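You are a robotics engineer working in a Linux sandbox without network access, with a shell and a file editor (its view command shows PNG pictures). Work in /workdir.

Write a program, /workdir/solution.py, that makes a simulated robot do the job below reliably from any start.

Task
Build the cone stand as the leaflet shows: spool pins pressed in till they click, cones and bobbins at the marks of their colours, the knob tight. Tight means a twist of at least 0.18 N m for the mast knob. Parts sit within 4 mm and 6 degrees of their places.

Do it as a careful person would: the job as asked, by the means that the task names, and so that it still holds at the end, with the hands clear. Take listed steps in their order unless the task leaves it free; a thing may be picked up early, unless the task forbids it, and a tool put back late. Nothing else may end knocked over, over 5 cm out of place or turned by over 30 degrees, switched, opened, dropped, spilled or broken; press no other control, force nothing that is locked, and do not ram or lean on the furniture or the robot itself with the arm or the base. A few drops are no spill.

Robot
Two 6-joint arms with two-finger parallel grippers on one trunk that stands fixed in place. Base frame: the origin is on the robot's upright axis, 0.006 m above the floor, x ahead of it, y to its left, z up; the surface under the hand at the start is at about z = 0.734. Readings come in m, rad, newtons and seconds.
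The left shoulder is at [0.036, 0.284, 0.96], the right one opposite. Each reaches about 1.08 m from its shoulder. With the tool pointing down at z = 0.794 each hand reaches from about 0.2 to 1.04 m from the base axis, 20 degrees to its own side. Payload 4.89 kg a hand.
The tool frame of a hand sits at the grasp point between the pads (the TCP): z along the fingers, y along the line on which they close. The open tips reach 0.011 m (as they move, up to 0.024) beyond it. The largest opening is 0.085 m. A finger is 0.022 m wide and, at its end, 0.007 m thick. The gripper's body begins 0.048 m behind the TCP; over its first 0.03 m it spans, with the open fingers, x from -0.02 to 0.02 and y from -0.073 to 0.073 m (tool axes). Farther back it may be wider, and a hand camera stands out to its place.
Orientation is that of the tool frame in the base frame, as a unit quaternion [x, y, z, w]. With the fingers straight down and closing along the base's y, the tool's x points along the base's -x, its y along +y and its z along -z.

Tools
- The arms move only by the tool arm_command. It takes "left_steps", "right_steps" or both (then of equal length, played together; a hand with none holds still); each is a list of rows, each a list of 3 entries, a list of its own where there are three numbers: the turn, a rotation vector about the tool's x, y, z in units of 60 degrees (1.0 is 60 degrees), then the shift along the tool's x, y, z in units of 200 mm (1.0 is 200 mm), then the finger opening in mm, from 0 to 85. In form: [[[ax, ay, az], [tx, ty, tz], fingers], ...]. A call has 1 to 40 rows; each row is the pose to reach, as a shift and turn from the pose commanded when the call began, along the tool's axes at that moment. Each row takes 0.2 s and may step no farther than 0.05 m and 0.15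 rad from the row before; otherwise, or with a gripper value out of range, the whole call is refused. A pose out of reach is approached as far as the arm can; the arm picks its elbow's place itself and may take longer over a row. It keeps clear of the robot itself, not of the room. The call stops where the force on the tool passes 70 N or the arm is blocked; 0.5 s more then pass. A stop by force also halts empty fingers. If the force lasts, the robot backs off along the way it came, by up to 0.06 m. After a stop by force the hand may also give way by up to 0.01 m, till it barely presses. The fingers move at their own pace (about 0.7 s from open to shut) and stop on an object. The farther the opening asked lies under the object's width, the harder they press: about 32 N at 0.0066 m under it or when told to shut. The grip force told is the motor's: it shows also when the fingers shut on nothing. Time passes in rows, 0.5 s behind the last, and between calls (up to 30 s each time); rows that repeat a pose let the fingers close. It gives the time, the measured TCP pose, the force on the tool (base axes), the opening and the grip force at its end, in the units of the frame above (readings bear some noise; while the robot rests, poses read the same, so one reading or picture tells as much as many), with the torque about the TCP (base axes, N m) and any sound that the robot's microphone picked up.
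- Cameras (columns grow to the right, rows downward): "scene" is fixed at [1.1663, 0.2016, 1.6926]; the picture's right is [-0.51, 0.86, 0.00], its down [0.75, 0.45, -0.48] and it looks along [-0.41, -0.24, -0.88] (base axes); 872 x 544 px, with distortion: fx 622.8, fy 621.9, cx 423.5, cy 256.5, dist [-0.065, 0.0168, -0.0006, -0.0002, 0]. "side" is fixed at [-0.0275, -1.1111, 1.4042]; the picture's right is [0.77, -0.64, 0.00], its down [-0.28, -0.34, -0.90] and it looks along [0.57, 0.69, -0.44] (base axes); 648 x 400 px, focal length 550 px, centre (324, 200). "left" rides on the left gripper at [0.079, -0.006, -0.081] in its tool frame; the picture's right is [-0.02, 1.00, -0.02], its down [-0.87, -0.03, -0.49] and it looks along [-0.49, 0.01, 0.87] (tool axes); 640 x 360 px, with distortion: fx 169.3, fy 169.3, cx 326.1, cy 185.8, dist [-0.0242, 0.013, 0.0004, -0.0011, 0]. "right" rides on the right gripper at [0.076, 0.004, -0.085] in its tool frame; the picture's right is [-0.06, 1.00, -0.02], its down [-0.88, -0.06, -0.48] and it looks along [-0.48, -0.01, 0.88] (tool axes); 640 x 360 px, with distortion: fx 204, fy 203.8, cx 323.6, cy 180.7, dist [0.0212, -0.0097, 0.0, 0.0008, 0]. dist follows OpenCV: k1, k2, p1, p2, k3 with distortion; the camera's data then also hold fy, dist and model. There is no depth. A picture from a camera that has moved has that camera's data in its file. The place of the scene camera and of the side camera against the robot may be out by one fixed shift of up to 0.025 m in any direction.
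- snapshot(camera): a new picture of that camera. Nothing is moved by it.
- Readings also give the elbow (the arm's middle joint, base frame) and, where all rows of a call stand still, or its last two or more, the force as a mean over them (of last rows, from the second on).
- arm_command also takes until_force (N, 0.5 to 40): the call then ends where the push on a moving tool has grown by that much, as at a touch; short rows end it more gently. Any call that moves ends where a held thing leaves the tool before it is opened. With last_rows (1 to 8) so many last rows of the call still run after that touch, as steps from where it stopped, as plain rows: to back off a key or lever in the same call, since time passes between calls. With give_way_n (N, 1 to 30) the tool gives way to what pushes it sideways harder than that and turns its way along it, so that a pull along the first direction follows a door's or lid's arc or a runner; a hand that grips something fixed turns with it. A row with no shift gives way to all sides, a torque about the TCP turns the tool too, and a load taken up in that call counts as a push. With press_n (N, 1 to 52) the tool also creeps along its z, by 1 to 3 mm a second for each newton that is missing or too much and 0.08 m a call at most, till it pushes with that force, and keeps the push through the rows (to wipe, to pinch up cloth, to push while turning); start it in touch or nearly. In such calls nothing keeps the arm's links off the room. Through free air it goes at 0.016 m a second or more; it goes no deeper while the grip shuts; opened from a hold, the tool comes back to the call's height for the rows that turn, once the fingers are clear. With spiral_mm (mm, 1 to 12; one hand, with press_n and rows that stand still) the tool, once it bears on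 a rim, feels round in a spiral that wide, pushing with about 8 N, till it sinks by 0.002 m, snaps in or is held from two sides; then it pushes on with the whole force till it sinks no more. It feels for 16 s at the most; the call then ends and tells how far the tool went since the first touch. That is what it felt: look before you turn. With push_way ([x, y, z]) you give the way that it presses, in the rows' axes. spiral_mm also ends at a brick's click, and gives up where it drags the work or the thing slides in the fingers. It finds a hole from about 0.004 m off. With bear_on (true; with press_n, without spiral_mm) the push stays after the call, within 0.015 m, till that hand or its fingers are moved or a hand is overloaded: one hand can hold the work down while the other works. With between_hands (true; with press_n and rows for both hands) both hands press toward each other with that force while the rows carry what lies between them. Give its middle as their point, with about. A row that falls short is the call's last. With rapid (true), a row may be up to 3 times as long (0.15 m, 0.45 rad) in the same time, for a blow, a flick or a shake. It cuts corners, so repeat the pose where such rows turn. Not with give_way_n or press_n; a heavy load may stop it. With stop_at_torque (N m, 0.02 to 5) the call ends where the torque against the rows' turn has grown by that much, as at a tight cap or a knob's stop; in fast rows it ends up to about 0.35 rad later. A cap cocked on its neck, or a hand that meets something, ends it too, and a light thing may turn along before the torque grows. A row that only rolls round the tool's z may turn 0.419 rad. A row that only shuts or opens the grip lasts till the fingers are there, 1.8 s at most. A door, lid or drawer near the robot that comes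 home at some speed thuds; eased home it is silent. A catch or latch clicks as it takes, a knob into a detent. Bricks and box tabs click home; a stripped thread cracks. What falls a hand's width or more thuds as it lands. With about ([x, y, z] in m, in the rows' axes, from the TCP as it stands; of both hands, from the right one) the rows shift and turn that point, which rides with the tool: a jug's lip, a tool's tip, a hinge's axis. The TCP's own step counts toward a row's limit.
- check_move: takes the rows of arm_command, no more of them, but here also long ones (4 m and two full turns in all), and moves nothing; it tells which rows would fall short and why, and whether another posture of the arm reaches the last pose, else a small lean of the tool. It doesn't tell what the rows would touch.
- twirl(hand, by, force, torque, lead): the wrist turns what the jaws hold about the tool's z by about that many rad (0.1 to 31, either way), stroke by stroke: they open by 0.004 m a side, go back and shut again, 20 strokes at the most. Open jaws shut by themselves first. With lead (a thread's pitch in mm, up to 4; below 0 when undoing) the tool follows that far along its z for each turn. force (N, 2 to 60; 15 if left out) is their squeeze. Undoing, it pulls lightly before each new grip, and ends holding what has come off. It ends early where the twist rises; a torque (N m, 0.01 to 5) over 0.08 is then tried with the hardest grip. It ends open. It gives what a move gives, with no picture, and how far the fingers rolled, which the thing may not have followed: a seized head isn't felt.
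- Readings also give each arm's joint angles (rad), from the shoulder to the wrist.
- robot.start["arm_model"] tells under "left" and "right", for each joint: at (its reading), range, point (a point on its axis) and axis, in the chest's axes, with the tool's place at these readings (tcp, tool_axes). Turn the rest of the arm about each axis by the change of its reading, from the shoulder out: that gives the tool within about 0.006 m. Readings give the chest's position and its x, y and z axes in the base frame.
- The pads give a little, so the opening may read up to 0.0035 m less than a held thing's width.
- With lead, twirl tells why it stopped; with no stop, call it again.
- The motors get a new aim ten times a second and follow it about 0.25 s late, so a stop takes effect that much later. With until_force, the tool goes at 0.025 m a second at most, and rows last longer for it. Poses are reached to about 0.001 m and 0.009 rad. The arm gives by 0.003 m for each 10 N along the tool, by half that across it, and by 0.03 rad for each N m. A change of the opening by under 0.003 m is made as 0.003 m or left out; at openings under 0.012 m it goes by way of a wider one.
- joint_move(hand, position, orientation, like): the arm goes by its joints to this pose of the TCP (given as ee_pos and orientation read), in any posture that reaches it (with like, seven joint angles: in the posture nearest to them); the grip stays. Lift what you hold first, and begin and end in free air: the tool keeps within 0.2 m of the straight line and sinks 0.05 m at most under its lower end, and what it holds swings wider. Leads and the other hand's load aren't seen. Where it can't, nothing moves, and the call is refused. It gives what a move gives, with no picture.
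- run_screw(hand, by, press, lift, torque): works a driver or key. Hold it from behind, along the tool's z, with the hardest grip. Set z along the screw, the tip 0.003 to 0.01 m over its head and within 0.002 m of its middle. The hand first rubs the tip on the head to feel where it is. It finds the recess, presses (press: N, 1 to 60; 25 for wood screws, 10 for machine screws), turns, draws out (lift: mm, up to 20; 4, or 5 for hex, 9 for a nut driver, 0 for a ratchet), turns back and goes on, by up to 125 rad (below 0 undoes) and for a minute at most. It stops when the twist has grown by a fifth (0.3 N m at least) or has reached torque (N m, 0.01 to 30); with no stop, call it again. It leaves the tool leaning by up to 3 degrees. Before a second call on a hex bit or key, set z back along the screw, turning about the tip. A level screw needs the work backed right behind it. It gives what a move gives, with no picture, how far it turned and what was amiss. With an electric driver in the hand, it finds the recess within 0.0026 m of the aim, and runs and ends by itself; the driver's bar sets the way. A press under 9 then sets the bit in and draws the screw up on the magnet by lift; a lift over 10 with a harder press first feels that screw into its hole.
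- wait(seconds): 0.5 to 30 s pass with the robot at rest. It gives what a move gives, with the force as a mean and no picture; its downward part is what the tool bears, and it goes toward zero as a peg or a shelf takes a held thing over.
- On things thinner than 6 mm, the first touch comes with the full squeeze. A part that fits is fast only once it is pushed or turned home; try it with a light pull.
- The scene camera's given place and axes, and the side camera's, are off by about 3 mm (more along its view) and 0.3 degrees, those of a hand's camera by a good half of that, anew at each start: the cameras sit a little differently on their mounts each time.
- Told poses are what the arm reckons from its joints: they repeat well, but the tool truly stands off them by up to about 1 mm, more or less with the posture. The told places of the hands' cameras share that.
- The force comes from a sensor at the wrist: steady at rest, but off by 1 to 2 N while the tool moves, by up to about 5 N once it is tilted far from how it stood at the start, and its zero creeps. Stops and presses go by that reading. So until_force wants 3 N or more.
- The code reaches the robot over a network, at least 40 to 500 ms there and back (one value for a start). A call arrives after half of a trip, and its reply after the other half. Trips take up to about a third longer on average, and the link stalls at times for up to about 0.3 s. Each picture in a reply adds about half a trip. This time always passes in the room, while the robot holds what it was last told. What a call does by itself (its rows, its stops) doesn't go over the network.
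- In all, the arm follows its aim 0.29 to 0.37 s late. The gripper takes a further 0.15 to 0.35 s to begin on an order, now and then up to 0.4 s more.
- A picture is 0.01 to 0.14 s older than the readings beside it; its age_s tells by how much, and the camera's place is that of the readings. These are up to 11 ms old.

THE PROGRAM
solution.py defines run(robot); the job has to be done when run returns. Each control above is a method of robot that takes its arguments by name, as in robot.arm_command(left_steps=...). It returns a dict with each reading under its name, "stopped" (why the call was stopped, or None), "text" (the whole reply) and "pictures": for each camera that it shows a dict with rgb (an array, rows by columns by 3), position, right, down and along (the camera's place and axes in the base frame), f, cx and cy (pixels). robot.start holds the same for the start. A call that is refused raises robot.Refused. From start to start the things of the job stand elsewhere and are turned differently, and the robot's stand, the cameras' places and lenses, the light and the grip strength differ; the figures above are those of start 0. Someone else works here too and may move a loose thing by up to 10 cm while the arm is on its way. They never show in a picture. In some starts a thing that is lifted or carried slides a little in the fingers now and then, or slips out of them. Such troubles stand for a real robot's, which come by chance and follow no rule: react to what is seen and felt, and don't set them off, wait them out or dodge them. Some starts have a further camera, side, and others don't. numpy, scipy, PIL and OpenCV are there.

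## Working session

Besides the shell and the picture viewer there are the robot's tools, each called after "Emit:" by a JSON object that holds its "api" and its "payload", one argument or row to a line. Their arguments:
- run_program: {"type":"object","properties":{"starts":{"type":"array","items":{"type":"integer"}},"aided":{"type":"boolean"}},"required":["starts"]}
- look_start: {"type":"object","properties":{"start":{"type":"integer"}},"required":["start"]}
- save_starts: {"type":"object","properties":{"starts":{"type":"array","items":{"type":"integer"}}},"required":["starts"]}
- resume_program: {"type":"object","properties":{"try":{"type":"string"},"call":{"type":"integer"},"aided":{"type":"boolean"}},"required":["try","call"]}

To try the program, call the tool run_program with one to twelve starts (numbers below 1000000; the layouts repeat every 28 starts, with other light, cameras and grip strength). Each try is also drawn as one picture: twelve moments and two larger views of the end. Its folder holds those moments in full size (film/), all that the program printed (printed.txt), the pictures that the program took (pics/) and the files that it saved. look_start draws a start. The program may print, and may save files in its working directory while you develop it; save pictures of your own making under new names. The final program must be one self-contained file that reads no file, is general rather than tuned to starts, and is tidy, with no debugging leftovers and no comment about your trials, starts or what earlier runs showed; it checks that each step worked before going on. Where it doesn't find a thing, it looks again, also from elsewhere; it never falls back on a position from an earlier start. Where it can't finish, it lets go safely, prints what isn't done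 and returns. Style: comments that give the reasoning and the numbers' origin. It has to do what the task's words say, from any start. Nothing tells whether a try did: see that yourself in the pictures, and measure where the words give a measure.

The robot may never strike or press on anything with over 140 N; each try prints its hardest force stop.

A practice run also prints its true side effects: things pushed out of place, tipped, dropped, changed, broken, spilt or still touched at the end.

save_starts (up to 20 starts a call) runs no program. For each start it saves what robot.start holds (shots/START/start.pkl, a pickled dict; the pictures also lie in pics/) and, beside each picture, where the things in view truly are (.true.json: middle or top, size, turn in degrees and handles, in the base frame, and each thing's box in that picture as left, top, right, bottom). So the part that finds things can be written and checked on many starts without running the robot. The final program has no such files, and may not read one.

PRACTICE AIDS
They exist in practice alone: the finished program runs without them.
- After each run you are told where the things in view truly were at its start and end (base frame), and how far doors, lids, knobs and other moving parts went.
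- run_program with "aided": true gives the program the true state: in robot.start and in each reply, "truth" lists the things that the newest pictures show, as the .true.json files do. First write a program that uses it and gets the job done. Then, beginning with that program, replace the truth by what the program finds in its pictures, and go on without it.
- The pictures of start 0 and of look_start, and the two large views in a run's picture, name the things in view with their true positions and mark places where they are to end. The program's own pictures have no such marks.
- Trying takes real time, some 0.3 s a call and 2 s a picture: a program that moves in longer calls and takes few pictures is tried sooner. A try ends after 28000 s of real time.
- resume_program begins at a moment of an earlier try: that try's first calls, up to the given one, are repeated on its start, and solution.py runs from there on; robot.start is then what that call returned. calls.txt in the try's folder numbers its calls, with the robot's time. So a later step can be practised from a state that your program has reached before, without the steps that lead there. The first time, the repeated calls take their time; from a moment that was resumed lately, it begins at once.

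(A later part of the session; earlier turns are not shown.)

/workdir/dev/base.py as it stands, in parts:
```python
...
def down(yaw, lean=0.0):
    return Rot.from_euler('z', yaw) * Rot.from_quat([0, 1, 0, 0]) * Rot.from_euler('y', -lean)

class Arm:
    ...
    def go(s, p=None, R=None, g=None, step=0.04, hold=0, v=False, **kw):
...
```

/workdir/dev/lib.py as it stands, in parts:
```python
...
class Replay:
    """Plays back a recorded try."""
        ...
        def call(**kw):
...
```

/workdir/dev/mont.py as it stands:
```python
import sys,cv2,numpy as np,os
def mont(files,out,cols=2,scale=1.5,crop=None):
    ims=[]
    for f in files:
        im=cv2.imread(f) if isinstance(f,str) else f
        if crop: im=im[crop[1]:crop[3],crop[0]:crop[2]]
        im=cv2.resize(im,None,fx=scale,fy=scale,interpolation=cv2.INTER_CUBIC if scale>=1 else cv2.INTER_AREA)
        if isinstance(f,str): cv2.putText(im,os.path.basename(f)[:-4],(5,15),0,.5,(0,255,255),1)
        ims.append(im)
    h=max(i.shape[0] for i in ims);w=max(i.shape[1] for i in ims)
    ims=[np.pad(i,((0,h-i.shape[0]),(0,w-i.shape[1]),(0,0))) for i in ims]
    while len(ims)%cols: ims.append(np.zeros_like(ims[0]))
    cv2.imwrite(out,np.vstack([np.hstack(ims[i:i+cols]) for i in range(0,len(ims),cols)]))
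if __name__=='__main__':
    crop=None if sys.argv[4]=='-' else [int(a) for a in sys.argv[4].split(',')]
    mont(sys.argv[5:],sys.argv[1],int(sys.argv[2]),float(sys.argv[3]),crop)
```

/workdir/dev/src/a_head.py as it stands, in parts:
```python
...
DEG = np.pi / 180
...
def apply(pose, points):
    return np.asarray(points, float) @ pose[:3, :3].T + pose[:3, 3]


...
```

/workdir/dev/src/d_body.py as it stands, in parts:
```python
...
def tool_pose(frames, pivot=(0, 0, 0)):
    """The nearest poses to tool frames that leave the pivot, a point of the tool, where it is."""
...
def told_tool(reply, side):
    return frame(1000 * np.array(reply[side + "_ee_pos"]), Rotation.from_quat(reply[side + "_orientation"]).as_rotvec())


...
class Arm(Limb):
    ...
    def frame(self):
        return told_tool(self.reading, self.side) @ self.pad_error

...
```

View /workdir/runs/008_start28/film.png

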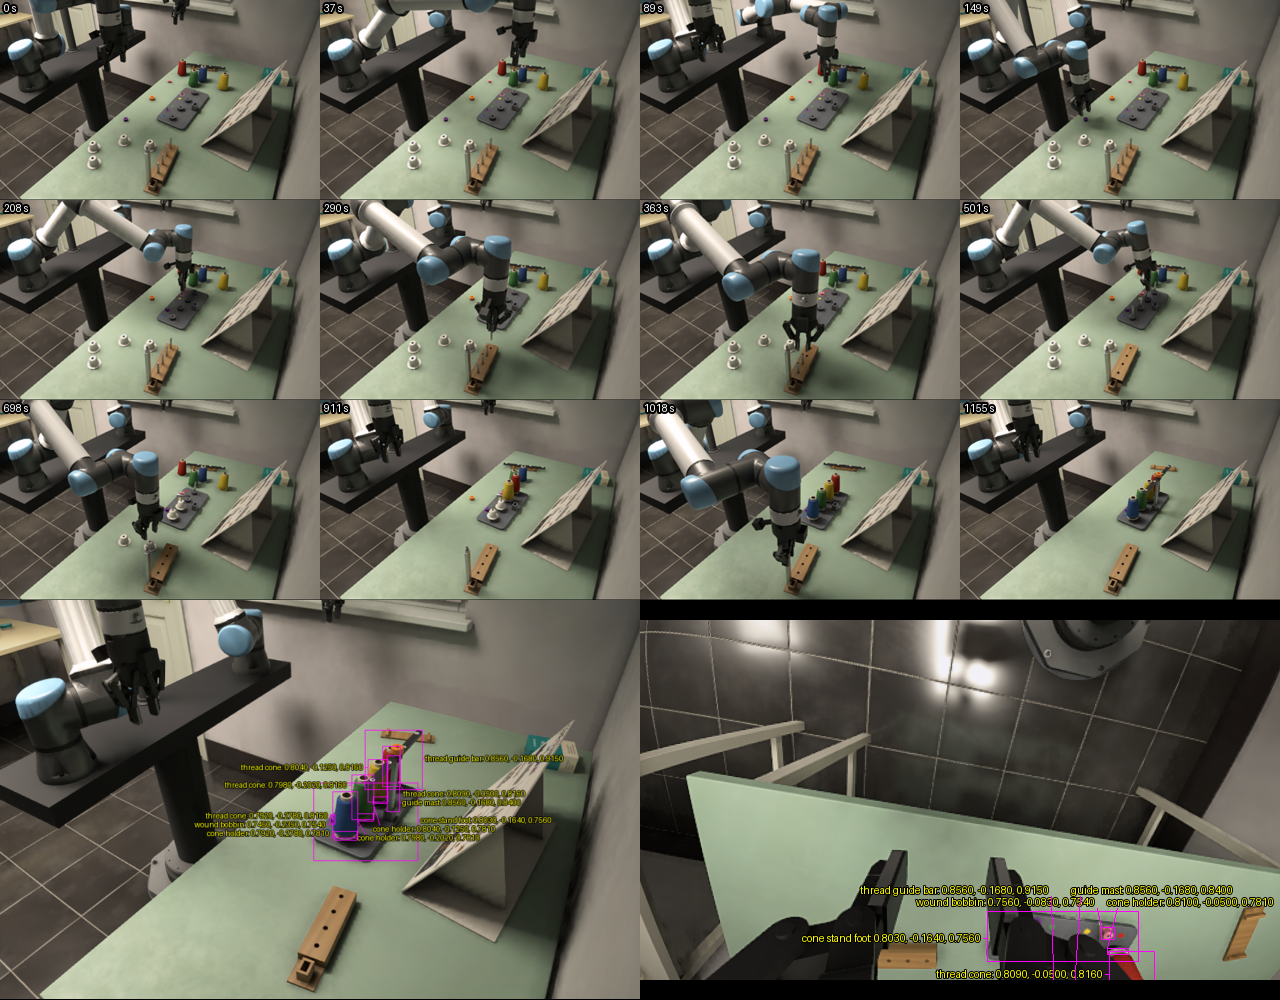

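```bash
cd /workdir && cat > /tmp/r4.py <<'EOF'
exec(open('/workdir/dev/lib.py').read())
for d in ('008_start28','008_start33'):
    r=Replay(d);cmd={s:told_tool(r.start,s) for s in ('left','right')};prev=None
    for n,name,kw,o in r.rec:
        if name=='arm_command':
            sd='left' if 'left_steps' in kw else 'right';row=kw[sd+'_steps'][-1];st=frame(200*np.array(row[1]),60*DEG*np.array(row[0]));c0=cmd[sd];cmd[sd]=cmd[sd]@st
            M=told_tool(o,sd)
            if d.endswith('28') and (50<n<66 or 71<n<86 or 126<n<140): print(n,len(kw[sd+'_steps']),'step',(cmd[sd]-c0)[:3,3].round(1),'err',(M-cmd[sd])[:3,3].round(2),(1e3*Rotation.from_matrix(M[:3,:3]@cmd[sd][:3,:3].T).as_rotvec()).round(0),'STOP' if o['stopped'] else '')
            if o['stopped']: cmd[sd]=M
        T=o.get('truth')
        if T:
            if prev:
                for t in T:
                    dd=min([norm(np.array(t['centre'])-u['centre']) for u in prev if u['name']==t['name']] or [0])
                    if name=='arm_command' and dd>.02 and o[sd+'_grasp_force']<1 and len([u for u in prev if u['name']==t['name']])==len([u for u in T if u['name']==t['name']]): print(d,n,'MOVED',t['name'],t['centre'],round(dd*1e3),'hand',o[sd+'_ee_pos'])
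            prev=T
EOF
python /tmp/r4.py; grep -v '  cmd \|refresh\|settle' runs/008_start33/log.txt | cut -c1-170 | grep 'CAL\|THREAD\|SETB\|grip \[\|END' | grep -v MOVE
```

```text
52 18 step [-194.5 -187.4  -91. ] err [0.38 0.31 0.55] [-4. -0. -0.] 
54 2 step [ -0.6   0.6 -18.9] err [-0.44 -0.33  0.1 ] [ 4. -3.  2.] 
55 2 step [0.8 0.6 0.4] err [ 0.23  0.01 -0.23] [-0. -3.  3.] 
56 2 step [-0.7 -0.3  0.3] err [ 0.8   0.34 -0.67] [-4. -0. -3.] 
57 2 step [-0.6 -0.3  0.4] err [0.37 0.19 0.19] [ 1.  5. -1.] 
58 7 step [  0.5   0.1 -20.6] err [-0.28 -0.06  0.09] [ 1.  5. -1.] 
59 2 step [0. 0. 0.] err [-0.28 -0.16  0.29] [ 4. -3. -2.] 
60 3 step [ 0.1  0.1 37.7] err [-0.1   0.21  0.45] [0. 3. 0.] 
61 16 step [141.3 133.9  24.7] err [0.35 0.45 0.2 ] [-1. -4. -4.] 
63 2 step [  0.   -0.1 -19.1] err [ 0.51 -0.14 -0.28] [ 2.  2. -0.] 
64 2 step [-0.1  0.6  0.5] err [ 0.1   0.29 -0.46] [ 1. -6. -5.] 
65 2 step [ 0.4 -0.4  0.2] err [ 0.09 -0.28  0.07] [ 4. -0. -2.] 
73 2 step [ -0.2   0.3 -17.4] err [0.87 0.   0.45] [ 6. -2. -3.] 
74 2 step [-0.3  0.  -0.5] err [0.78 0.66 0.16] [ 5. -0. -0.] 
75 2 step [ 0.1 -0.7  0.3] err [ 1.38  0.31 -0.23] [-4. -3. -6.] 
76 2 step [-0.6  0.3  0.4] err [1.28 0.86 0.17] [-1. -8. -3.] 
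77 7 step [ -0.1  -0.5 -20.1] err [0.75 0.9  0.12] [-1. -8. -3.] 
78 2 step [0. 0. 0.] err [0.75 0.8  0.22] [ 6. -4. -3.] 
79 3 step [ 0.2  0.2 37.7] err [0.6  0.36 0.78] [ 6. -4. -3.] 
80 15 step [119.5 -98.3  23.9] err [0.95 0.01 0.11] [ 2. -2. -2.] 
82 2 step [  0.9  -0.2 -20.8] err [1.27 0.02 0.64] [-2. -3. -0.] 
83 2 step [-0.3  0.  -0.5] err [ 0.65 -0.2   0.17] [ 2. -1.  1.] 
84 2 step [0.6 0.2 0.5] err [1.02 0.48 0.8 ] [-2. -2.  2.] 
85 2 step [-0.4 -0.7 -0.6] err [0.6  0.55 0.43] [ 3. -1. -6.] 
128 2 step [ -2.3  -0.2 -17.1] err [ 1.5  -0.22  0.15] [ 1. -3.  3.] 
129 2 step [-0.4 -0.1  0.4] err [ 1.91  0.01 -0.21] [ 4. -5. -1.] 
130 2 step [-0.4 -0.2  0.4] err [ 1.41 -0.05  0.53] [2. 1. 6.] 
131 2 step [ 0.5  0.1 -0.7] err [ 0.82 -0.21  0.28] [ 5. -1.  3.] 
132 17 step [  0.6  -0.1 -48.7] err [0.95 0.06 0.18] [ 5. -1.  3.] 
133 2 step [0. 0. 0.] err [0.95 0.06 0.38] [ 5. -1.  3.] 
134 5 step [ 0.   0.3 67. ] err [ 1.51 -0.16 -0.28] [ 5. -1.  3.] 
135 20 step [-46.8 391.2 -15.9] err [-0.38 -0.03  0.35] [-2. -3.  7.] 
137 2 step [  0.1  -0.1 -17.8] err [-0.21 -0.27  0.3 ] [-1.  1.  3.] 
138 10 step [  0.1   0.2 -28.5] err [-0.33 -0.06  9.15] [-1. -1.  3.] STOP
139 5 step [  0.    0.  -13.2] err [0.6  0.1  8.34] [-2.  2.  0.] 
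008_start28 398 MOVED thread cone [0.652, 0.02, 0.783] 108 hand [0.6694, 0.1278, 0.8164]
008_start33 179 MOVED cone holder [0.673, -0.108, 0.759] 59 hand [0.683, -0.1672, 0.8316]
[51 113s] CAL table 742.4 scale 0.9616 (array([1.77, 0.16, 0.02]), array([-0.1 , -0.26, -2.55]), array([ 0.89,  0.18, -0.13])) (array([-1.24,  2.45,  2.5 ]), array([-2.4 
[65 146s]   grip [ 0.06 -0.2   0.01 -0.  ] s0.73 sh0.61 [ 0.62 -0.22 -0.52 -0.02] s0.74 sh0.61 ERR [-0.4  0.2 -0.4] tilt 1
[70 154s]   THREAD bobbin calls 1 gap -0.2
[84 174s]   grip [ 0.17 -0.05  0.11  0.  ] s0.60 sh0.61 [ 1.61 -0.04 -1.35  0.  ] s0.68 sh0.61 ERR [-1.6  0.7  1.5] tilt 0
[95 188s]   THREAD bobbin calls 7 gap 1.6
[108 218s]   grip [-0.1   0.06 -0.11  0.  ] s0.48 sh0.40 [ 0.24  0.03 -1.09  0.01] s0.53 sh0.40 ERR [ 0.1  0.7 -0.4] tilt 0
[110 221s]   THREAD pin calls 1 gap 8.6
[123 248s]   grip [-0.    0.2  -0.01  0.  ] s0.63 sh0.23 [ 1.09 -0.05  3.95 -0.01] s0.58 sh0.29 ERR [ 0.1  0.2 -0.4] tilt 0
[128 256s]   THREAD pin calls 1 gap 4.9
[144 284s]   grip [-0.02  0.04 -0.01 -0.  ] s0.25 sh0.41 [-0.62  0.06 -0.98  0.01] s0.48 sh0.39 ERR [-0.1  1.2  0.2] tilt 0
[149 291s]   THREAD pin calls 1 gap 5.6
[166 324s]   grip [-0.05  0.4  -0.05  0.  ] s0.44 sh0.56 [-0.17  0.41 -0.31  0.03] s0.45 sh0.56 ERR [-24.3 -70.4  43.2] tilt 0
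[171 331s]   THREAD pin calls 1 gap 5.8
[181 354s] SETBACK the holder is not where it was
[195 384s]   grip [ 0.06 -0.01  0.08  0.  ] s0.56 sh0.70 [ 1.46  0.1  -0.75  0.06] s0.65 sh0.71 ERR [-1.5 -0.2  0.3] tilt 0
[200 394s]   THREAD holder calls 1 gap 0.4
[218 431s]   grip [-0.09  0.03 -0.03  0.  ] s0.55 sh0.66 [-1.91  0.07  2.45  0.04] s0.66 sh0.67 ERR [-0.1 -0.  -2.6] tilt 0
[223 441s]   THREAD holder calls 1 gap -2.5
[235 464s]   grip [-0.01  0.17  0.05  0.  ] s0.57 sh0.71 [-0.6   0.19  0.96  0.04] s0.62 sh0.71 ERR [0.1 1.4 0.5] tilt 0
[240 475s]   THREAD holder calls 1 gap 0.1
[254 496s]   grip [-0.02 -0.    0.08  0.  ] s0.55 sh0.76 [-0.58  0.05  0.96  0.03] s0.59 sh0.77 ERR [-0.4  1.   0. ] tilt 0
[256 502s]   THREAD holder calls 1 gap 0.2
[273 538s]   grip [ 0.16 -0.13  0.12  0.  ] s0.68 sh0.95 [ 0.34 -0.11  0.07  0.  ] s0.67 sh0.94 ERR [-0.2  0.5 -0.2] tilt 1
[278 548s]   THREAD cone calls 1 gap -0.2
[292 572s]   grip [-0.42 -0.02 -0.28 -0.  ] s0.73 sh0.93 [-0.53  0.   -0.46 -0.  ] s0.74 sh0.92 ERR [ 0.1  0.2 -0.1] tilt 0
[297 582s]   THREAD cone calls 1 gap -0.4
[310 606s]   grip [-0.27 -0.08 -0.25 -0.  ] s0.65 sh0.94 [-0.3  -0.07 -0.47 -0.  ] s0.65 sh0.94 ERR [-0.2  0.4 -0.8] tilt 0
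[314 615s]   THREAD cone calls 1 gap -0.2
[328 641s]   grip [ 0.   -0.28 -0.04 -0.  ] s0.72 sh0.93 [ 0.43 -0.2  -0.59 -0.01] s0.73 sh0.93 ERR [ 0.2 -0.1 -0.3] tilt 0
[333 651s]   THREAD cone calls 1 gap -0.0
[350 688s]   grip [-0.08  0.13 -0.04  0.  ] s0.39 sh0.83 [-1.12  0.16  0.94  0.01] s0.40 sh0.80 ERR [-0.1  0.8 -0. ] tilt 0
[358 700s]   THREAD mast calls 4 gap -0.2
[375 741s]   grip [0.24 0.01 0.26 0.  ] s0.70 sh0.55 [ 0.3  -0.01  0.66 -0.  ] s0.74 sh0.55 ERR [-0.1 -0.1  0.6] tilt 2
[380 747s]   THREAD bar calls 1 gap 1.2
[398 783s]   grip [ 0.15 -0.25  0.05 -0.  ] s0.71 sh0.48 [ 0.12 -0.21  0.95 -0.04] s0.73 sh0.49 ERR [-0.1  1.   0.8] tilt 1
[436 826s]   THREAD bar calls 34 gap 1.0
[452 852s]   grip [-0.08  0.25 -0.05 -0.  ] s0.45 sh0.68 [-1.13  0.34 -0.25  0.09] s0.65 sh0.68 
[456 858s]   THREAD knob calls 1 gap 7.0
[461 867s] END cpu 127 real 913 rss 381
```

```bash
cd /workdir && cat > dev/slips.py <<'EOF'
exec(open('/workdir/dev/lib.py').read())
for d in sorted(sum([glob.glob('/workdir/runs/'+a) for a in sys.argv[1:]],[])):
    r=Replay(os.path.basename(d));ref=None
    for n,name,kw,o in r.rec:
        if name!='arm_command' or not o.get('truth'): continue
        sd='left' if 'left_steps' in kw else 'right';M=told_tool(o,sd);w=o[sd+'_gripper_width']*1e3
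        if kw[sd+'_steps'][-1][2]==0 and w>3:
            t=min(o['truth'],key=lambda t:norm(1e3*np.array(t['centre'])-apply(M,(0,0,20))))
            if ref and t['name']!=ref[0]: t=min([u for u in o['truth'] if u['name']==ref[0]] or [t],key=lambda t:norm(1e3*np.array(t['centre'])-apply(M,(0,0,20))))
            loc=apply(inv(M),1e3*np.array(t['centre']))
            if ref is None: ref=(t['name'],loc,w)
            elif 1.6<norm(loc-ref[1]) and abs(loc[1])<3 and abs(ref[1][1])<3 and not o['stopped'] and norm(loc)<100: print(d[-11:],n,t['name'],(loc-ref[1]).round(1),'tilt',t['tilt'],'w %.1f->%.1f'%(ref[2],w),'lean %.0f'%(tool_pose(M)[4]/DEG),'rows',len(kw[sd+'_steps']),o[sd+'_grasp_force']);ref=(t['name'],loc,w)
        else: ref=None
EOF
python dev/slips.py '008*'; grep -n '^\[\(36[0-6]\|38[0-5]\|13[89]\|14[01]\|19[0-9]\|20[0-9]\|31[0-9]\) ' runs/008_start28/log.txt | grep cmd | cut -c1-190
```

```text
008_start28 365 cone holder [-0.8  0.3  5.6] tilt 0 w 31.2->29.9 lean -0 rows 17 29.4
008_start28 383 cone holder [0.1 0.1 3.9] tilt 0 w 30.8->29.9 lean 0 rows 4 29.5
008_start33 124 spool pin [ 0.6  1.7 -0.8] tilt 0 w 7.6->7.6 lean -19 rows 2 35.5
008_start33 163 guide mast [27.8  0.9 59.6] tilt 0 w 7.6->7.6 lean 24 rows 5 35.4
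008_start33 217 cone holder [-1.5  0.9 -0.4] tilt 0 w 31.2->31.2 lean -18 rows 8 35.6
008_start33 348 guide mast [-1.8  0.4 -0.4] tilt 0 w 9.6->9.6 lean -18 rows 22 35.5
008_start33 402 thread guide bar [-1.1  0.9 -0.7] tilt 1 w 19.2->19.2 lean -18 rows 2 35.8
48:[138 301s]   cmd {'until_force': 5} l changed by as much as was asked; the comman  z 0.8222 F [0.7, 0.6, -0.4] Tz 0.01 w 0.0077
50:[139 303s]   cmd {'until_force': 16} - snap z 0.8173 F [-3.0, -1.0, 13.0] Tz 0.01 w 0.0077
85:[194 423s]   cmd {'until_force': 5} l changed by as much as was asked; the comman  z 0.8358 F [-0.1, 0.4, 1.6] Tz 0.0 w 0.0077
86:[197 427s]   cmd {'until_force': 5} l changed by as much as was asked; the comman  z 0.8358 F [0.4, 0.2, 0.5] Tz 0.02 w 0.0077
87:[200 431s]   cmd {'until_force': 5} l changed by as much as was asked; the comman  z 0.8356 F [0.1, -0.1, 1.2] Tz 0.04 w 0.0077
88:[203 435s]   cmd {'until_force': 5} l changed by as much as was asked; the comman  z 0.8356 F [0.4, -0.1, 0.7] Tz 0.03 w 0.0077
89:[206 439s]   cmd {'until_force': 5} l changed by as much as was asked; the comman  z 0.8354 F [0.1, 0.1, 0.9] Tz 0.02 w 0.0077
90:[209 444s]   cmd {'until_force': 5} l changed by as much as was asked; the comman  z 0.8355 F [0.2, 0.3, 0.4] Tz 0.02 w 0.0077
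128:[310 586s]   cmd {'until_force': 5} l changed by as much as was asked; the comman  z 0.8319 F [0.2, 0.0, 0.2] Tz 0.01 w 0.0077
129:[313 590s]   cmd {'until_force': 5} l changed by as much as was asked; the comman  z 0.832 F [0.3, 0.4, 0.4] Tz -0.01 w 0.0077
130:[316 595s]   cmd {'until_force': 5} l changed by as much as was asked; the comman  z 0.8162 F [0.0, 0.5, 1.4] Tz 0.02 w 0.0077
132:[317 597s]   cmd {'until_force': 16} -  z 0.8153 F [-0.6, 0.3, 13.5] Tz 0.03 w 0.0077
133:[318 599s]   cmd {'until_force': 28} -  z 0.8004 F [4.0, 0.8, 9.8] Tz 0.03 w 0.0077
161:[362 704s]   cmd {'until_force': 7} -  z 0.7698 F [0.1, 0.1, 0.3] Tz 0.01 w 0.046
173:[381 745s]   cmd {'until_force': 7} -  z 0.7706 F [0.2, 0.2, 0.9] Tz 0.02 w 0.046
```

```bash
cd /workdir && cat dev/mont.py; cat > dev/pics.py <<'EOF'
# pics.py run crop call...   montage of the program's pictures
exec(open('/workdir/dev/lib.py').read())
r=Replay(sys.argv[1]);k=float(sys.argv[2]);ims=[]
for n in sys.argv[3:]:
    n=min(r.files,key=lambda m:abs(m-int(n)));im=cv2.imread(r.files[n]);im=(255*(im/255)**.7).astype(np.uint8)
    if k>1:
        w,h=int(320/k),int(320/k);im=cv2.resize(im[max(150-h//2,0):max(150-h//2,0)+h,320-w//2:320+w//2],(320,320),interpolation=cv2.INTER_CUBIC)
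    cv2.putText(im,str(n),(3,14),0,.5,(0,255,255));ims.append(im)
c=min(len(ims),4 if k>1 else 2)
while len(ims)%c: ims.append(0*ims[0])
cv2.imwrite('/workdir/v/m.png',np.vstack([np.hstack(ims[i:i+c]) for i in range(0,len(ims),c)]))
EOF
python dev/pics.py 008_start28 2 182 189 245 299 321 180 173 162; python - <<'EOF'
import pickle
R=pickle.load(open('/workdir/runs/008_start28/rec.pkl','rb'))
for n,name,kw,o in R['rec']:
    if o.get('heard'): print(n,o['heard'])
    if n in(316,317,318): print(n,kw['right_steps'][-1],o['text'][:100],o['right_torque'],o['right_grasp_force'])
EOF
```

```text
import sys,cv2,numpy as np,os
def mont(files,out,cols=2,scale=1.5,crop=None):
    ims=[]
    for f in files:
        im=cv2.imread(f) if isinstance(f,str) else f
        if crop: im=im[crop[1]:crop[3],crop[0]:crop[2]]
        im=cv2.resize(im,None,fx=scale,fy=scale,interpolation=cv2.INTER_CUBIC if scale>=1 else cv2.INTER_AREA)
        if isinstance(f,str): cv2.putText(im,os.path.basename(f)[:-4],(5,15),0,.5,(0,255,255),1)
        ims.append(im)
    h=max(i.shape[0] for i in ims);w=max(i.shape[1] for i in ims)
    ims=[np.pad(i,((0,h-i.shape[0]),(0,w-i.shape[1]),(0,0))) for i in ims]
    while len(ims)%cols: ims.append(np.zeros_like(ims[0]))
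    cv2.imwrite(out,np.vstack([np.hstack(ims[i:i+cols]) for i in range(0,len(ims),cols)]))
if __name__=='__main__':
    crop=None if sys.argv[4]=='-' else [int(a) for a in sys.argv[4].split(',')]
    mont(sys.argv[5:],sys.argv[1],int(sys.argv[2]),float(sys.argv[3]),crop)
139 snap
159 snap
177 snap
316 [[0.0, 0.0, 0.0], [0.026370857072410825, -0.0014300702492419388, 0.10747425191647725], 0.0] time_s: 595.2
left_ee_pos: [0.4215, 0.4199, 1.0405]
left_orientation: [0.003, 1.0, 0.003, 0.001]
lef [0.01, 0.02, 0.02] 30.2
317 [[0.0, 0.0, 0.0], [0.009322607400893372, -0.00024175319029869498, 0.040951563421239345], 0.0] time_s: 596.9
left_ee_pos: [0.4211, 0.4199, 1.0407]
left_orientation: [0.003, 1.0, 0.003, 0.001]
lef [-0.03, 0.18, 0.03] 29.7
318 [[0.0, 0.0, 0.0], [0.01477710849993958, -0.0003679440670667661, 0.06432341472235849], 0.0] time_s: 598.9
left_ee_pos: [0.4213, 0.4199, 1.0406]
left_orientation: [0.003, 1.0, 0.003, 0.001]
lef [-0.11, 0.19, 0.03] 30.3
```

View /workdir/v/m.png

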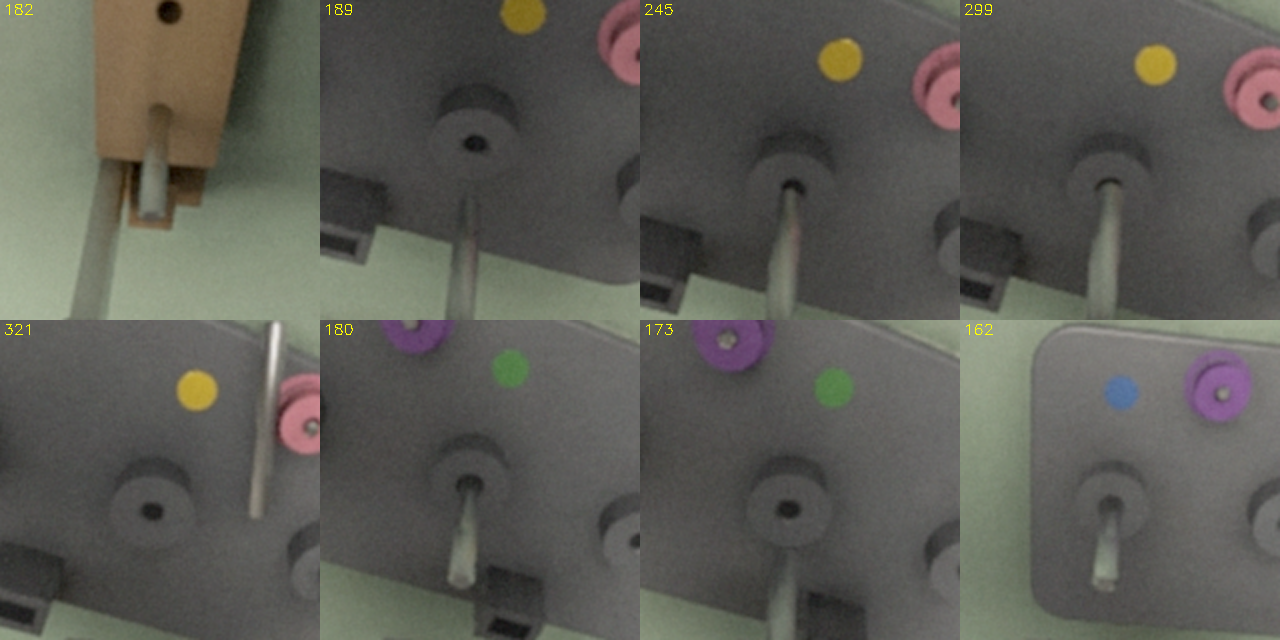

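```bash
cd /workdir; ls v runs pics | head -80; cat dev/base.py
```

```text
pics:

runs:
003_start0
004_start16
005_start0
006_start33
006_start39
006_start46
006_start52
006_start53
006_start54
007_start28
007_start33
007_start39
008_start28
008_start33

v:
a.png
b.png
m.png
scenes0.png
scenes1.png
scenes2.png
scenes3.png
scenes4.png
import numpy as np, pickle
from scipy.spatial.transform import Rotation as Rot

def down(yaw, lean=0.0):
    return Rot.from_euler('z', yaw) * Rot.from_quat([0, 1, 0, 0]) * Rot.from_euler('y', -lean)

class Arm:
    def __init__(s, robot, side):
        s.r = robot; s.side = side
        s.p = np.array(robot.start[side + '_ee_pos']); s.R = Rot.from_quat(robot.start[side + '_orientation']); s.g = 85
    def go(s, p=None, R=None, g=None, step=0.04, hold=0, v=False, **kw):
        p = s.p if p is None else np.array(p, float); R = s.R if R is None else R; g = s.g if g is None else g
        d = s.R.inv().apply(p - s.p); rv = (s.R.inv() * R).as_rotvec()
        n = int(max(1, np.ceil(np.linalg.norm(d) / step), np.ceil(np.linalg.norm(rv) / 0.14)))
        rows = [[list(rv * (i + 1) / n / (np.pi / 3)), list(d * (i + 1) / n / 0.2), g] for i in range(n)]
        rows += [rows[-1]] * hold
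        o = s.r.arm_command(**{s.side + '_steps': rows}, **kw)
        s.p, s.R, s.g = p, R, g
        s.o = o; s.m = np.array(o[s.side + '_ee_pos'])
        print(s.side, 'cmd', p.round(4), 'err', ((s.m - p) * 1000).round(1), (Rot.from_quat(o[s.side + '_orientation']) * R.inv()).as_rotvec().round(3), o['stopped'], o['time_s'], 'F', o[s.side+'_force'], o[s.side+'_torque'], 'w', o[s.side+'_gripper_width'], o[s.side+'_grasp_force'])
        ex = {k: x for k, x in o.items() if not k.startswith(('left', 'right', 'chest')) and k not in ('stopped', 'text', 'time_s', 'truth', 'pictures')}
        if ex: print('   ', ex)
        if v: print(o['text'])
        Rm = Rot.from_quat(o[s.side + "_orientation"])
        if o["stopped"] or kw or np.linalg.norm(s.m - p) > 0.004 or (Rm * R.inv()).magnitude() > .02: s.p = s.m; s.R = Rm
        return o
```

```bash
cd /workdir && cat dev/base.py > solution.py && cat >> solution.py <<'EOF'

def run(robot):
    import io, contextlib, time
    f=[t for t in robot.start['truth'] if 'foot' in t['name']][0]['centre']
    side='right' if f[1]<0.0 else 'left'
    with contextlib.redirect_stdout(io.StringIO()):
        o=Arm(robot,'left' if side=='right' else 'right'); o.go([.42,.42 if side=='right' else -.42,1.04])
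        a=Arm(robot,side); a.go([f[0]+.03,f[1],1.0],down(0,.5)); a.go([f[0]+.06,f[1],.95],down(0,.5))
    robot.snapshot(camera=side)
EOF
(for i in $(seq 40); do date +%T; ps -eo pid,pcpu,rss,cmd --sort=-rss | head -14 | cut -c1-110; sleep 5; done > /tmp/top.txt 2>&1 &) ; echo ok
```

```text
ok
```

Emit:
{"api": "run_program", "payload": {
  "starts": [1001,20002,300003,4004,55555,666,7007,88],
  "aided": true
}}

```text
start 1001: the program ran to its end; ended at 7 s after 4 calls; force stops 0; side effects: none; picture: runs/009_start1001/film.png
truly, at the start (base frame, m): cone stand foot middle [0.871, -0.201, 0.753], turned -128.0 degrees; cone holder middle [0.66, -0.116, 0.748], turned 160.0 degrees; thread cone middle [0.993, -0.005, 0.78], turned 27.0 degrees; cone holder middle [0.767, -0.517, 0.748], turned 174.0 degrees; thread cone middle [0.81, 0.066, 0.78], turned -78.0 degrees; cone holder middle [0.722, -0.336, 0.748], turned -60.0 degrees; thread cone middle [0.711, 0.129, 0.78], turned -86.0 degrees; cone holder middle [0.639, -0.418, 0.748], turned -99.0 degrees; thread cone middle [0.909, 0.108, 0.78], turned -139.0 degrees; wound bobbin middle [0.658, -0.249, 0.737], turned 176.0 degrees; wound bobbin middle [0.648, -0.001, 0.737], turned 144.0 degrees; guide mast middle [0.845, -0.577, 0.829], turned 63.0 degrees; thread guide bar middle [0.957, 0.287, 0.743], turned 74.0 degrees; spool pin middle [0.92, -0.431, 0.773], turned -72.0 degrees; spool pin middle [0.902, -0.466, 0.773], turned -81.0 degrees; spool pin middle [0.884, -0.501, 0.773], turned -3.0 degrees
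truly, at the end (base frame, m): cone stand foot middle [0.871, -0.201, 0.753], turned -128.0 degrees; cone holder middle [0.66, -0.116, 0.748], turned 160.0 degrees; thread cone middle [0.993, -0.005, 0.78], turned 27.0 degrees; cone holder middle [0.767, -0.517, 0.748], turned 174.0 degrees; thread cone middle [0.81, 0.066, 0.78], turned -78.0 degrees; cone holder middle [0.722, -0.336, 0.748], turned -60.0 degrees; thread cone middle [0.711, 0.129, 0.78], turned -86.0 degrees; cone holder middle [0.639, -0.418, 0.748], turned -99.0 degrees; thread cone middle [0.909, 0.108, 0.78], turned -139.0 degrees; wound bobbin middle [0.658, -0.249, 0.737], turned 176.0 degrees; wound bobbin middle [0.648, -0.001, 0.737], turned 144.0 degrees; guide mast middle [0.845, -0.577, 0.829], turned 63.0 degrees; thread guide bar middle [0.957, 0.287, 0.743], turned 74.0 degrees; spool pin middle [0.92, -0.431, 0.773], turned -72.0 degrees; spool pin middle [0.902, -0.466, 0.773], turned -81.0 degrees; spool pin middle [0.884, -0.501, 0.773], turned -3.0 degrees

start 20002: the program ran to its end; ended at 6 s after 4 calls; force stops 0; side effects: none; picture: runs/009_start20002/film.png
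truly, at the start (base frame, m): cone stand foot middle [0.817, -0.071, 0.763], turned -103.0 degrees; cone holder middle [0.682, -0.279, 0.759], turned -134.0 degrees; thread cone middle [0.958, 0.123, 0.791], turned 138.0 degrees; cone holder middle [0.633, -0.385, 0.759], turned 133.0 degrees; thread cone middle [0.636, 0.243, 0.791], turned -31.0 degrees; cone holder middle [0.921, -0.223, 0.759], turned -12.0 degrees; thread cone middle [0.834, 0.177, 0.791], turned -121.0 degrees; cone holder middle [0.795, -0.337, 0.759], turned 16.0 degrees; thread cone middle [0.737, 0.245, 0.791], turned -34.0 degrees; wound bobbin middle [0.572, 0.011, 0.747], turned 35.0 degrees; wound bobbin middle [0.667, 0.076, 0.747], turned 15.0 degrees; guide mast middle [0.866, -0.465, 0.841], turned 58.0 degrees; thread guide bar middle [0.907, 0.324, 0.754], turned 172.0 degrees; spool pin middle [0.955, -0.324, 0.783], turned 55.0 degrees; spool pin middle [0.933, -0.358, 0.783], turned -65.0 degrees; spool pin middle [0.912, -0.392, 0.783], turned -162.0 degrees
truly, at the end (base frame, m): cone stand foot middle [0.817, -0.071, 0.763], turned -103.0 degrees; cone holder middle [0.682, -0.279, 0.759], turned -134.0 degrees; thread cone middle [0.958, 0.123, 0.791], turned 138.0 degrees; cone holder middle [0.633, -0.385, 0.759], turned 133.0 degrees; thread cone middle [0.636, 0.243, 0.791], turned -31.0 degrees; cone holder middle [0.921, -0.223, 0.759], turned -12.0 degrees; thread cone middle [0.834, 0.177, 0.791], turned -121.0 degrees; cone holder middle [0.795, -0.337, 0.759], turned 16.0 degrees; thread cone middle [0.737, 0.245, 0.791], turned -34.0 degrees; wound bobbin middle [0.572, 0.011, 0.747], turned 35.0 degrees; wound bobbin middle [0.667, 0.076, 0.747],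 turned 15.0 degrees; guide mast middle [0.866, -0.465, 0.841], turned 58.0 degrees; thread guide bar middle [0.907, 0.324, 0.754], turned 172.0 degrees; spool pin middle [0.955, -0.324, 0.783], turned 55.0 degrees; spool pin middle [0.933, -0.358, 0.783], turned -65.0 degrees; spool pin middle [0.912, -0.392, 0.783], turned -162.0 degrees

start 300003: the program ran to its end; ended at 7 s after 4 calls; force stops 0; side effects: none; picture: runs/009_start300003/film.png
truly, at the start (base frame, m): cone stand foot middle [0.848, -0.207, 0.76], turned -83.0 degrees; cone holder middle [0.686, -0.38, 0.756], turned 76.0 degrees; thread cone middle [0.895, 0.043, 0.789], turned -3.0 degrees; cone holder middle [0.725, -0.543, 0.756], turned 35.0 degrees; thread cone middle [0.617, -0.048, 0.789], turned -97.0 degrees; cone holder middle [1.002, -0.507, 0.756], turned 155.0 degrees; thread cone middle [0.659, 0.126, 0.789], turned -137.0 degrees; cone holder middle [0.713, -0.683, 0.756], turned 168.0 degrees; thread cone middle [0.779, 0.143, 0.789], turned -82.0 degrees; wound bobbin middle [0.596, -0.397, 0.744], turned 64.0 degrees; wound bobbin middle [0.794, -0.007, 0.744], turned -28.0 degrees; guide mast middle [0.881, -0.582, 0.839], turned 97.0 degrees; thread guide bar middle [0.98, 0.221, 0.744], turned 136.0 degrees; spool pin middle [0.854, -0.408, 0.781], turned 152.0 degrees; spool pin middle [0.864, -0.447, 0.781], turned -141.0 degrees; spool pin middle [0.875, -0.486, 0.781], turned -159.0 degrees
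truly, at the end (base frame, m): cone stand foot middle [0.848, -0.207, 0.76], turned -83.0 degrees; cone holder middle [0.686, -0.38, 0.756], turned 76.0 degrees; thread cone middle [0.895, 0.043, 0.789], turned -3.0 degrees; cone holder middle [0.725, -0.543, 0.756], turned 35.0 degrees; thread cone middle [0.617, -0.048, 0.789], turned -97.0 degrees; cone holder middle [1.002, -0.507, 0.756], turned 155.0 degrees; thread cone middle [0.659, 0.126, 0.789], turned -137.0 degrees; cone holder middle [0.713, -0.683, 0.756], turned 168.0 degrees; thread cone middle [0.779, 0.143, 0.789], turned -82.0 degrees; wound bobbin middle [0.596, -0.397, 0.744], turned 64.0 degrees; wound bobbin middle [0.794, -0.007, 0.744], turned -28.0 degrees; guide mast middle [0.881, -0.582, 0.839], turned 97.0 degrees; thread guide bar middle [0.98, 0.221, 0.744], turned 136.0 degrees; spool pin middle [0.854, -0.408, 0.781], turned 152.0 degrees; spool pin middle [0.864, -0.447, 0.781], turned -141.0 degrees; spool pin middle [0.875, -0.486, 0.781], turned -159.0 degrees

start 4004: the program ran to its end; ended at 10 s after 4 calls; force stops 0; side effects: none; picture: runs/009_start4004/film.png
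truly, at the start (base frame, m): cone stand foot middle [0.803, -0.164, 0.756], turned -95.0 degrees; cone holder middle [0.779, -0.457, 0.751], turned -19.0 degrees; thread cone middle [0.668, 0.127, 0.783], turned -106.0 degrees; cone holder middle [0.637, -0.622, 0.751], turned 174.0 degrees; thread cone middle [0.927, 0.086, 0.783], turned -22.0 degrees; cone holder middle [0.674, -0.481, 0.751], turned -158.0 degrees; thread cone middle [0.77, 0.043, 0.783], turned 77.0 degrees; cone holder middle [0.588, -0.565, 0.751], turned 91.0 degrees; thread cone middle [0.799, 0.113, 0.783], turned 127.0 degrees; wound bobbin middle [0.638, 0.015, 0.74], turned 163.0 degrees; wound bobbin middle [0.603, -0.369, 0.74], turned 0.0 degrees; guide mast middle [0.855, -0.598, 0.832], turned 98.0 degrees; thread guide bar middle [0.763, 0.262, 0.753], turned 14.0 degrees; spool pin middle [0.86, -0.443, 0.776], turned 105.0 degrees; spool pin middle [0.863, -0.482, 0.776], turned 72.0 degrees; spool pin middle [0.866, -0.521, 0.776], turned 53.0 degrees
truly, at the end (base frame, m): cone stand foot middle [0.803, -0.164, 0.756], turned -95.0 degrees; cone holder middle [0.779, -0.457, 0.751], turned -19.0 degrees; thread cone middle [0.668, 0.127, 0.783], turned -106.0 degrees; cone holder middle [0.637, -0.622, 0.751], turned 174.0 degrees; thread cone middle [0.927, 0.086, 0.783], turned -22.0 degrees; cone holder middle [0.674, -0.481, 0.751], turned -158.0 degrees; thread cone middle [0.77, 0.043, 0.783], turned 77.0 degrees; cone holder middle [0.588, -0.565, 0.751], turned 91.0 degrees; thread cone middle [0.799, 0.113, 0.783], turned 127.0 degrees; wound bobbin middle [0.638, 0.015, 0.74], turned 163.0 degrees; wound bobbin middle [0.603, -0.369, 0.74], turned 0.0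 degrees; guide mast middle [0.855, -0.598, 0.832], turned 98.0 degrees; thread guide bar middle [0.763, 0.262, 0.753], turned 14.0 degrees; spool pin middle [0.86, -0.443, 0.776], turned 105.0 degrees; spool pin middle [0.863, -0.482, 0.776], turned 72.0 degrees; spool pin middle [0.866, -0.521, 0.776], turned 53.0 degrees

start 55555: the program ran to its end; ended at 7 s after 4 calls; force stops 0; side effects: none; picture: runs/009_start55555/film.png
truly, at the start (base frame, m): cone stand foot middle [0.867, 0.028, 0.771], turned -91.0 degrees; cone holder middle [0.74, 0.035, 0.766], turned 28.0 degrees; thread cone middle [0.642, 0.23, 0.799], turned -173.0 degrees; cone holder middle [1.077, -0.271, 0.766], turned 173.0 degrees; thread cone middle [0.847, 0.305, 0.799], turned -8.0 degrees; cone holder middle [0.716, -0.313, 0.766], turned 107.0 degrees; thread cone middle [0.917, 0.234, 0.799], turned -88.0 degrees; cone holder middle [0.652, -0.22, 0.766], turned -128.0 degrees; thread cone middle [0.728, 0.176, 0.799], turned -167.0 degrees; wound bobbin middle [0.686, 0.12, 0.754], turned -155.0 degrees; wound bobbin middle [0.63, -0.025, 0.754], turned 176.0 degrees; guide mast middle [0.908, -0.336, 0.85], turned 129.0 degrees; thread guide bar middle [0.68, 0.452, 0.762], turned 40.0 degrees; spool pin middle [0.801, -0.204, 0.792], turned 65.0 degrees; spool pin middle [0.827, -0.236, 0.792], turned -31.0 degrees; spool pin middle [0.852, -0.268, 0.792], turned 103.0 degrees
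truly, at the end (base frame, m): cone stand foot middle [0.867, 0.028, 0.771], turned -91.0 degrees; cone holder middle [0.74, 0.035, 0.766], turned 28.0 degrees; thread cone middle [0.642, 0.23, 0.799], turned -173.0 degrees; cone holder middle [1.077, -0.271, 0.766], turned 173.0 degrees; thread cone middle [0.847, 0.305, 0.799], turned -8.0 degrees; cone holder middle [0.716, -0.313, 0.766], turned 107.0 degrees; thread cone middle [0.917, 0.234, 0.799], turned -88.0 degrees; cone holder middle [0.652, -0.22, 0.766], turned -128.0 degrees; thread cone middle [0.728, 0.176, 0.799], turned -167.0 degrees; wound bobbin middle [0.686, 0.12, 0.754], turned -155.0 degrees; wound bobbin middle [0.63, -0.025, 0.754], turned 176.0 degrees; guide mast middle [0.908, -0.336, 0.85], turned 129.0 degrees; thread guide bar middle [0.68, 0.452, 0.762], turned 40.0 degrees; spool pin middle [0.801, -0.204, 0.792], turned 65.0 degrees; spool pin middle [0.827, -0.236, 0.792], turned -31.0 degrees; spool pin middle [0.852, -0.268, 0.792], turned 103.0 degrees

start 666: the program ran to its end; ended at 6 s after 4 calls; force stops 0; side effects: none; picture: runs/009_start666/film.png
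truly, at the start (base frame, m): cone stand foot middle [0.846, -0.135, 0.766], turned -93.0 degrees; cone holder middle [0.796, -0.548, 0.761], turned 21.0 degrees; thread cone middle [0.831, 0.105, 0.795], turned 118.0 degrees; cone holder middle [0.654, -0.614, 0.761], turned -158.0 degrees; thread cone middle [0.823, 0.182, 0.795], turned 59.0 degrees; cone holder middle [0.711, -0.401, 0.761], turned -116.0 degrees; thread cone middle [0.689, 0.138, 0.795], turned -84.0 degrees; cone holder middle [0.807, -0.642, 0.761], turned 122.0 degrees; thread cone middle [0.955, 0.142, 0.795], turned -80.0 degrees; wound bobbin middle [0.657, -0.208, 0.749], turned 148.0 degrees; wound bobbin middle [0.632, -0.12, 0.749], turned 128.0 degrees; guide mast middle [0.885, -0.544, 0.847], turned 66.0 degrees; thread guide bar middle [0.782, 0.333, 0.755], turned -39.0 degrees; spool pin middle [0.956, -0.385, 0.787], turned -78.0 degrees; spool pin middle [0.939, -0.423, 0.787], turned 147.0 degrees; spool pin middle [0.922, -0.461, 0.787], turned 21.0 degrees
truly, at the end (base frame, m): cone stand foot middle [0.846, -0.135, 0.766], turned -93.0 degrees; cone holder middle [0.796, -0.548, 0.761], turned 21.0 degrees; thread cone middle [0.831, 0.105, 0.795], turned 118.0 degrees; cone holder middle [0.654, -0.614, 0.761], turned -158.0 degrees; thread cone middle [0.823, 0.182, 0.795], turned 59.0 degrees; cone holder middle [0.711, -0.401, 0.761], turned -116.0 degrees; thread cone middle [0.689, 0.138, 0.795], turned -84.0 degrees; cone holder middle [0.807, -0.642, 0.761], turned 122.0 degrees; thread cone middle [0.955, 0.142, 0.795], turned -80.0 degrees; wound bobbin middle [0.657, -0.208, 0.749], turned 148.0 degrees; wound bobbin middle [0.632, -0.12, 0.749],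 turned 128.0 degrees; guide mast middle [0.885, -0.544, 0.847], turned 66.0 degrees; thread guide bar middle [0.782, 0.333, 0.755], turned -39.0 degrees; spool pin middle [0.956, -0.385, 0.787], turned -78.0 degrees; spool pin middle [0.939, -0.423, 0.787], turned 147.0 degrees; spool pin middle [0.922, -0.461, 0.787], turned 21.0 degrees

start 7007: the program ran to its end; ended at 7 s after 4 calls; force stops 0; side effects: none; picture: runs/009_start7007/film.png
truly, at the start (base frame, m): cone stand foot middle [0.811, 0.034, 0.752], turned -91.0 degrees; cone holder middle [0.679, 0.222, 0.748], turned -35.0 degrees; thread cone middle [0.624, 0.333, 0.778], turned 21.0 degrees; cone holder middle [0.707, -0.151, 0.748], turned 129.0 degrees; thread cone middle [0.704, 0.314, 0.778], turned -1.0 degrees; cone holder middle [0.783, -0.203, 0.748], turned -48.0 degrees; thread cone middle [0.812, 0.342, 0.778], turned -51.0 degrees; cone holder middle [0.714, -0.281, 0.748], turned 95.0 degrees; thread cone middle [0.906, 0.305, 0.778], turned -87.0 degrees; wound bobbin middle [0.58, 0.212, 0.737], turned -146.0 degrees; wound bobbin middle [0.652, 0.075, 0.737], turned 26.0 degrees; guide mast middle [0.996, -0.341, 0.824], turned 132.0 degrees; thread guide bar middle [0.81, 0.454, 0.745], turned 175.0 degrees; spool pin middle [0.892, -0.226, 0.771], turned -11.0 degrees; spool pin middle [0.917, -0.253, 0.771], turned 139.0 degrees; spool pin middle [0.942, -0.281, 0.771], turned -8.0 degrees
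truly, at the end (base frame, m): cone stand foot middle [0.811, 0.034, 0.752], turned -91.0 degrees; cone holder middle [0.679, 0.222, 0.748], turned -35.0 degrees; thread cone middle [0.624, 0.333, 0.778], turned 21.0 degrees; cone holder middle [0.707, -0.151, 0.748], turned 129.0 degrees; thread cone middle [0.704, 0.314, 0.778], turned -1.0 degrees; cone holder middle [0.783, -0.203, 0.748], turned -48.0 degrees; thread cone middle [0.812, 0.342, 0.778], turned -51.0 degrees; cone holder middle [0.714, -0.281, 0.748], turned 95.0 degrees; thread cone middle [0.906, 0.305, 0.778], turned -87.0 degrees; wound bobbin middle [0.58, 0.212, 0.737], turned -146.0 degrees; wound bobbin middle [0.652, 0.075, 0.737], turned 26.0 degrees; guide mast middle [0.996, -0.341, 0.824], turned 132.0 degrees; thread guide bar middle [0.81, 0.454, 0.745], turned 175.0 degrees; spool pin middle [0.892, -0.226, 0.771], turned -11.0 degrees; spool pin middle [0.917, -0.253, 0.771], turned 139.0 degrees; spool pin middle [0.942, -0.281, 0.771], turned -8.0 degrees

start 88: the program ran to its end; ended at 7 s after 4 calls; force stops 0; side effects: none; picture: runs/009_start88/film.png
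truly, at the start (base frame, m): cone stand foot middle [0.81, -0.093, 0.761], turned -81.0 degrees; cone holder middle [0.741, -0.351, 0.757], turned 20.0 degrees; thread cone middle [0.728, 0.173, 0.789], turned -157.0 degrees; cone holder middle [0.759, -0.47, 0.757], turned 39.0 degrees; thread cone middle [0.965, 0.073, 0.789], turned -164.0 degrees; cone holder middle [0.635, -0.121, 0.757], turned -51.0 degrees; thread cone middle [0.86, 0.131, 0.789], turned -46.0 degrees; cone holder middle [0.624, -0.322, 0.757], turned -21.0 degrees; thread cone middle [0.694, 0.102, 0.789], turned -112.0 degrees; wound bobbin middle [0.673, 0.011, 0.745], turned -7.0 degrees; wound bobbin middle [0.641, -0.22, 0.745], turned -95.0 degrees; guide mast middle [0.9, -0.5, 0.839], turned 104.0 degrees; thread guide bar middle [0.78, 0.278, 0.757], turned -166.0 degrees; spool pin middle [0.838, -0.351, 0.782], turned -96.0 degrees; spool pin middle [0.848, -0.39, 0.782], turned -137.0 degrees; spool pin middle [0.858, -0.429, 0.782], turned 142.0 degrees
truly, at the end (base frame, m): cone stand foot middle [0.81, -0.093, 0.761], turned -81.0 degrees; cone holder middle [0.741, -0.351, 0.757], turned 20.0 degrees; thread cone middle [0.728, 0.173, 0.789], turned -157.0 degrees; cone holder middle [0.759, -0.47, 0.757], turned 39.0 degrees; thread cone middle [0.965, 0.073, 0.789], turned -164.0 degrees; cone holder middle [0.635, -0.121, 0.757], turned -51.0 degrees; thread cone middle [0.86, 0.131, 0.789], turned -46.0 degrees; cone holder middle [0.624, -0.322, 0.757], turned -21.0 degrees; thread cone middle [0.694, 0.102, 0.789], turned -112.0 degrees; wound bobbin middle [0.673, 0.011, 0.745], turned -7.0 degrees; wound bobbin middle [0.641, -0.22, 0.745], turned -95.0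 degrees; guide mast middle [0.9, -0.5, 0.839], turned 104.0 degrees; thread guide bar middle [0.78, 0.278, 0.757], turned -166.0 degrees; spool pin middle [0.838, -0.351, 0.782], turned -96.0 degrees; spool pin middle [0.848, -0.39, 0.782], turned -137.0 degrees; spool pin middle [0.858, -0.429, 0.782], turned 142.0 degrees
```

```bash
cd /workdir && sed -n 46,60p /tmp/top.txt; python - <<'EOF'
import glob,cv2,numpy as np
ims=[]
for d in sorted(glob.glob('runs/009*')):
    f=sorted(glob.glob(d+'/pics/*.png'))[-1];im=cv2.imread(f);ims.append((255*(im/255)**.8).astype(np.uint8)[40:340,110:530])
cv2.imwrite('v/m.png',np.vstack([np.hstack(ims[:4]),np.hstack(ims[4:])]))
EOF
```

```text
20:29:10
  PID %CPU   RSS CMD
    1  0.3 13128 /process_api --firecracker-init --addr 0.0.0.0:2024 --max-ws-buffer-size 32768 --block-local-
  450  0.0  5288 bash /dev/fd/3
 3032  0.0  3984 ps -eo pid,pcpu,rss,cmd --sort=-rss
 3034  0.0  3340 cut -c1-110
 3033  0.0  3308 head -14
 3005  0.0  2948 bash /dev/fd/3
  448  0.0  1100 line_io_tools/binary_backend --uid 1000 --gid 1000 --startup-timeout 60 --env {"AWS_CA_BUNDLE
    2  0.0     0 [kthreadd]
    3  0.0     0 [pool_workqueue_release]
    4  0.0     0 [kworker/R-rcu_gp]
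    5  0.0     0 [kworker/R-sync_wq]
    6  0.0     0 [kworker/R-kvfree_rcu_reclaim]
```

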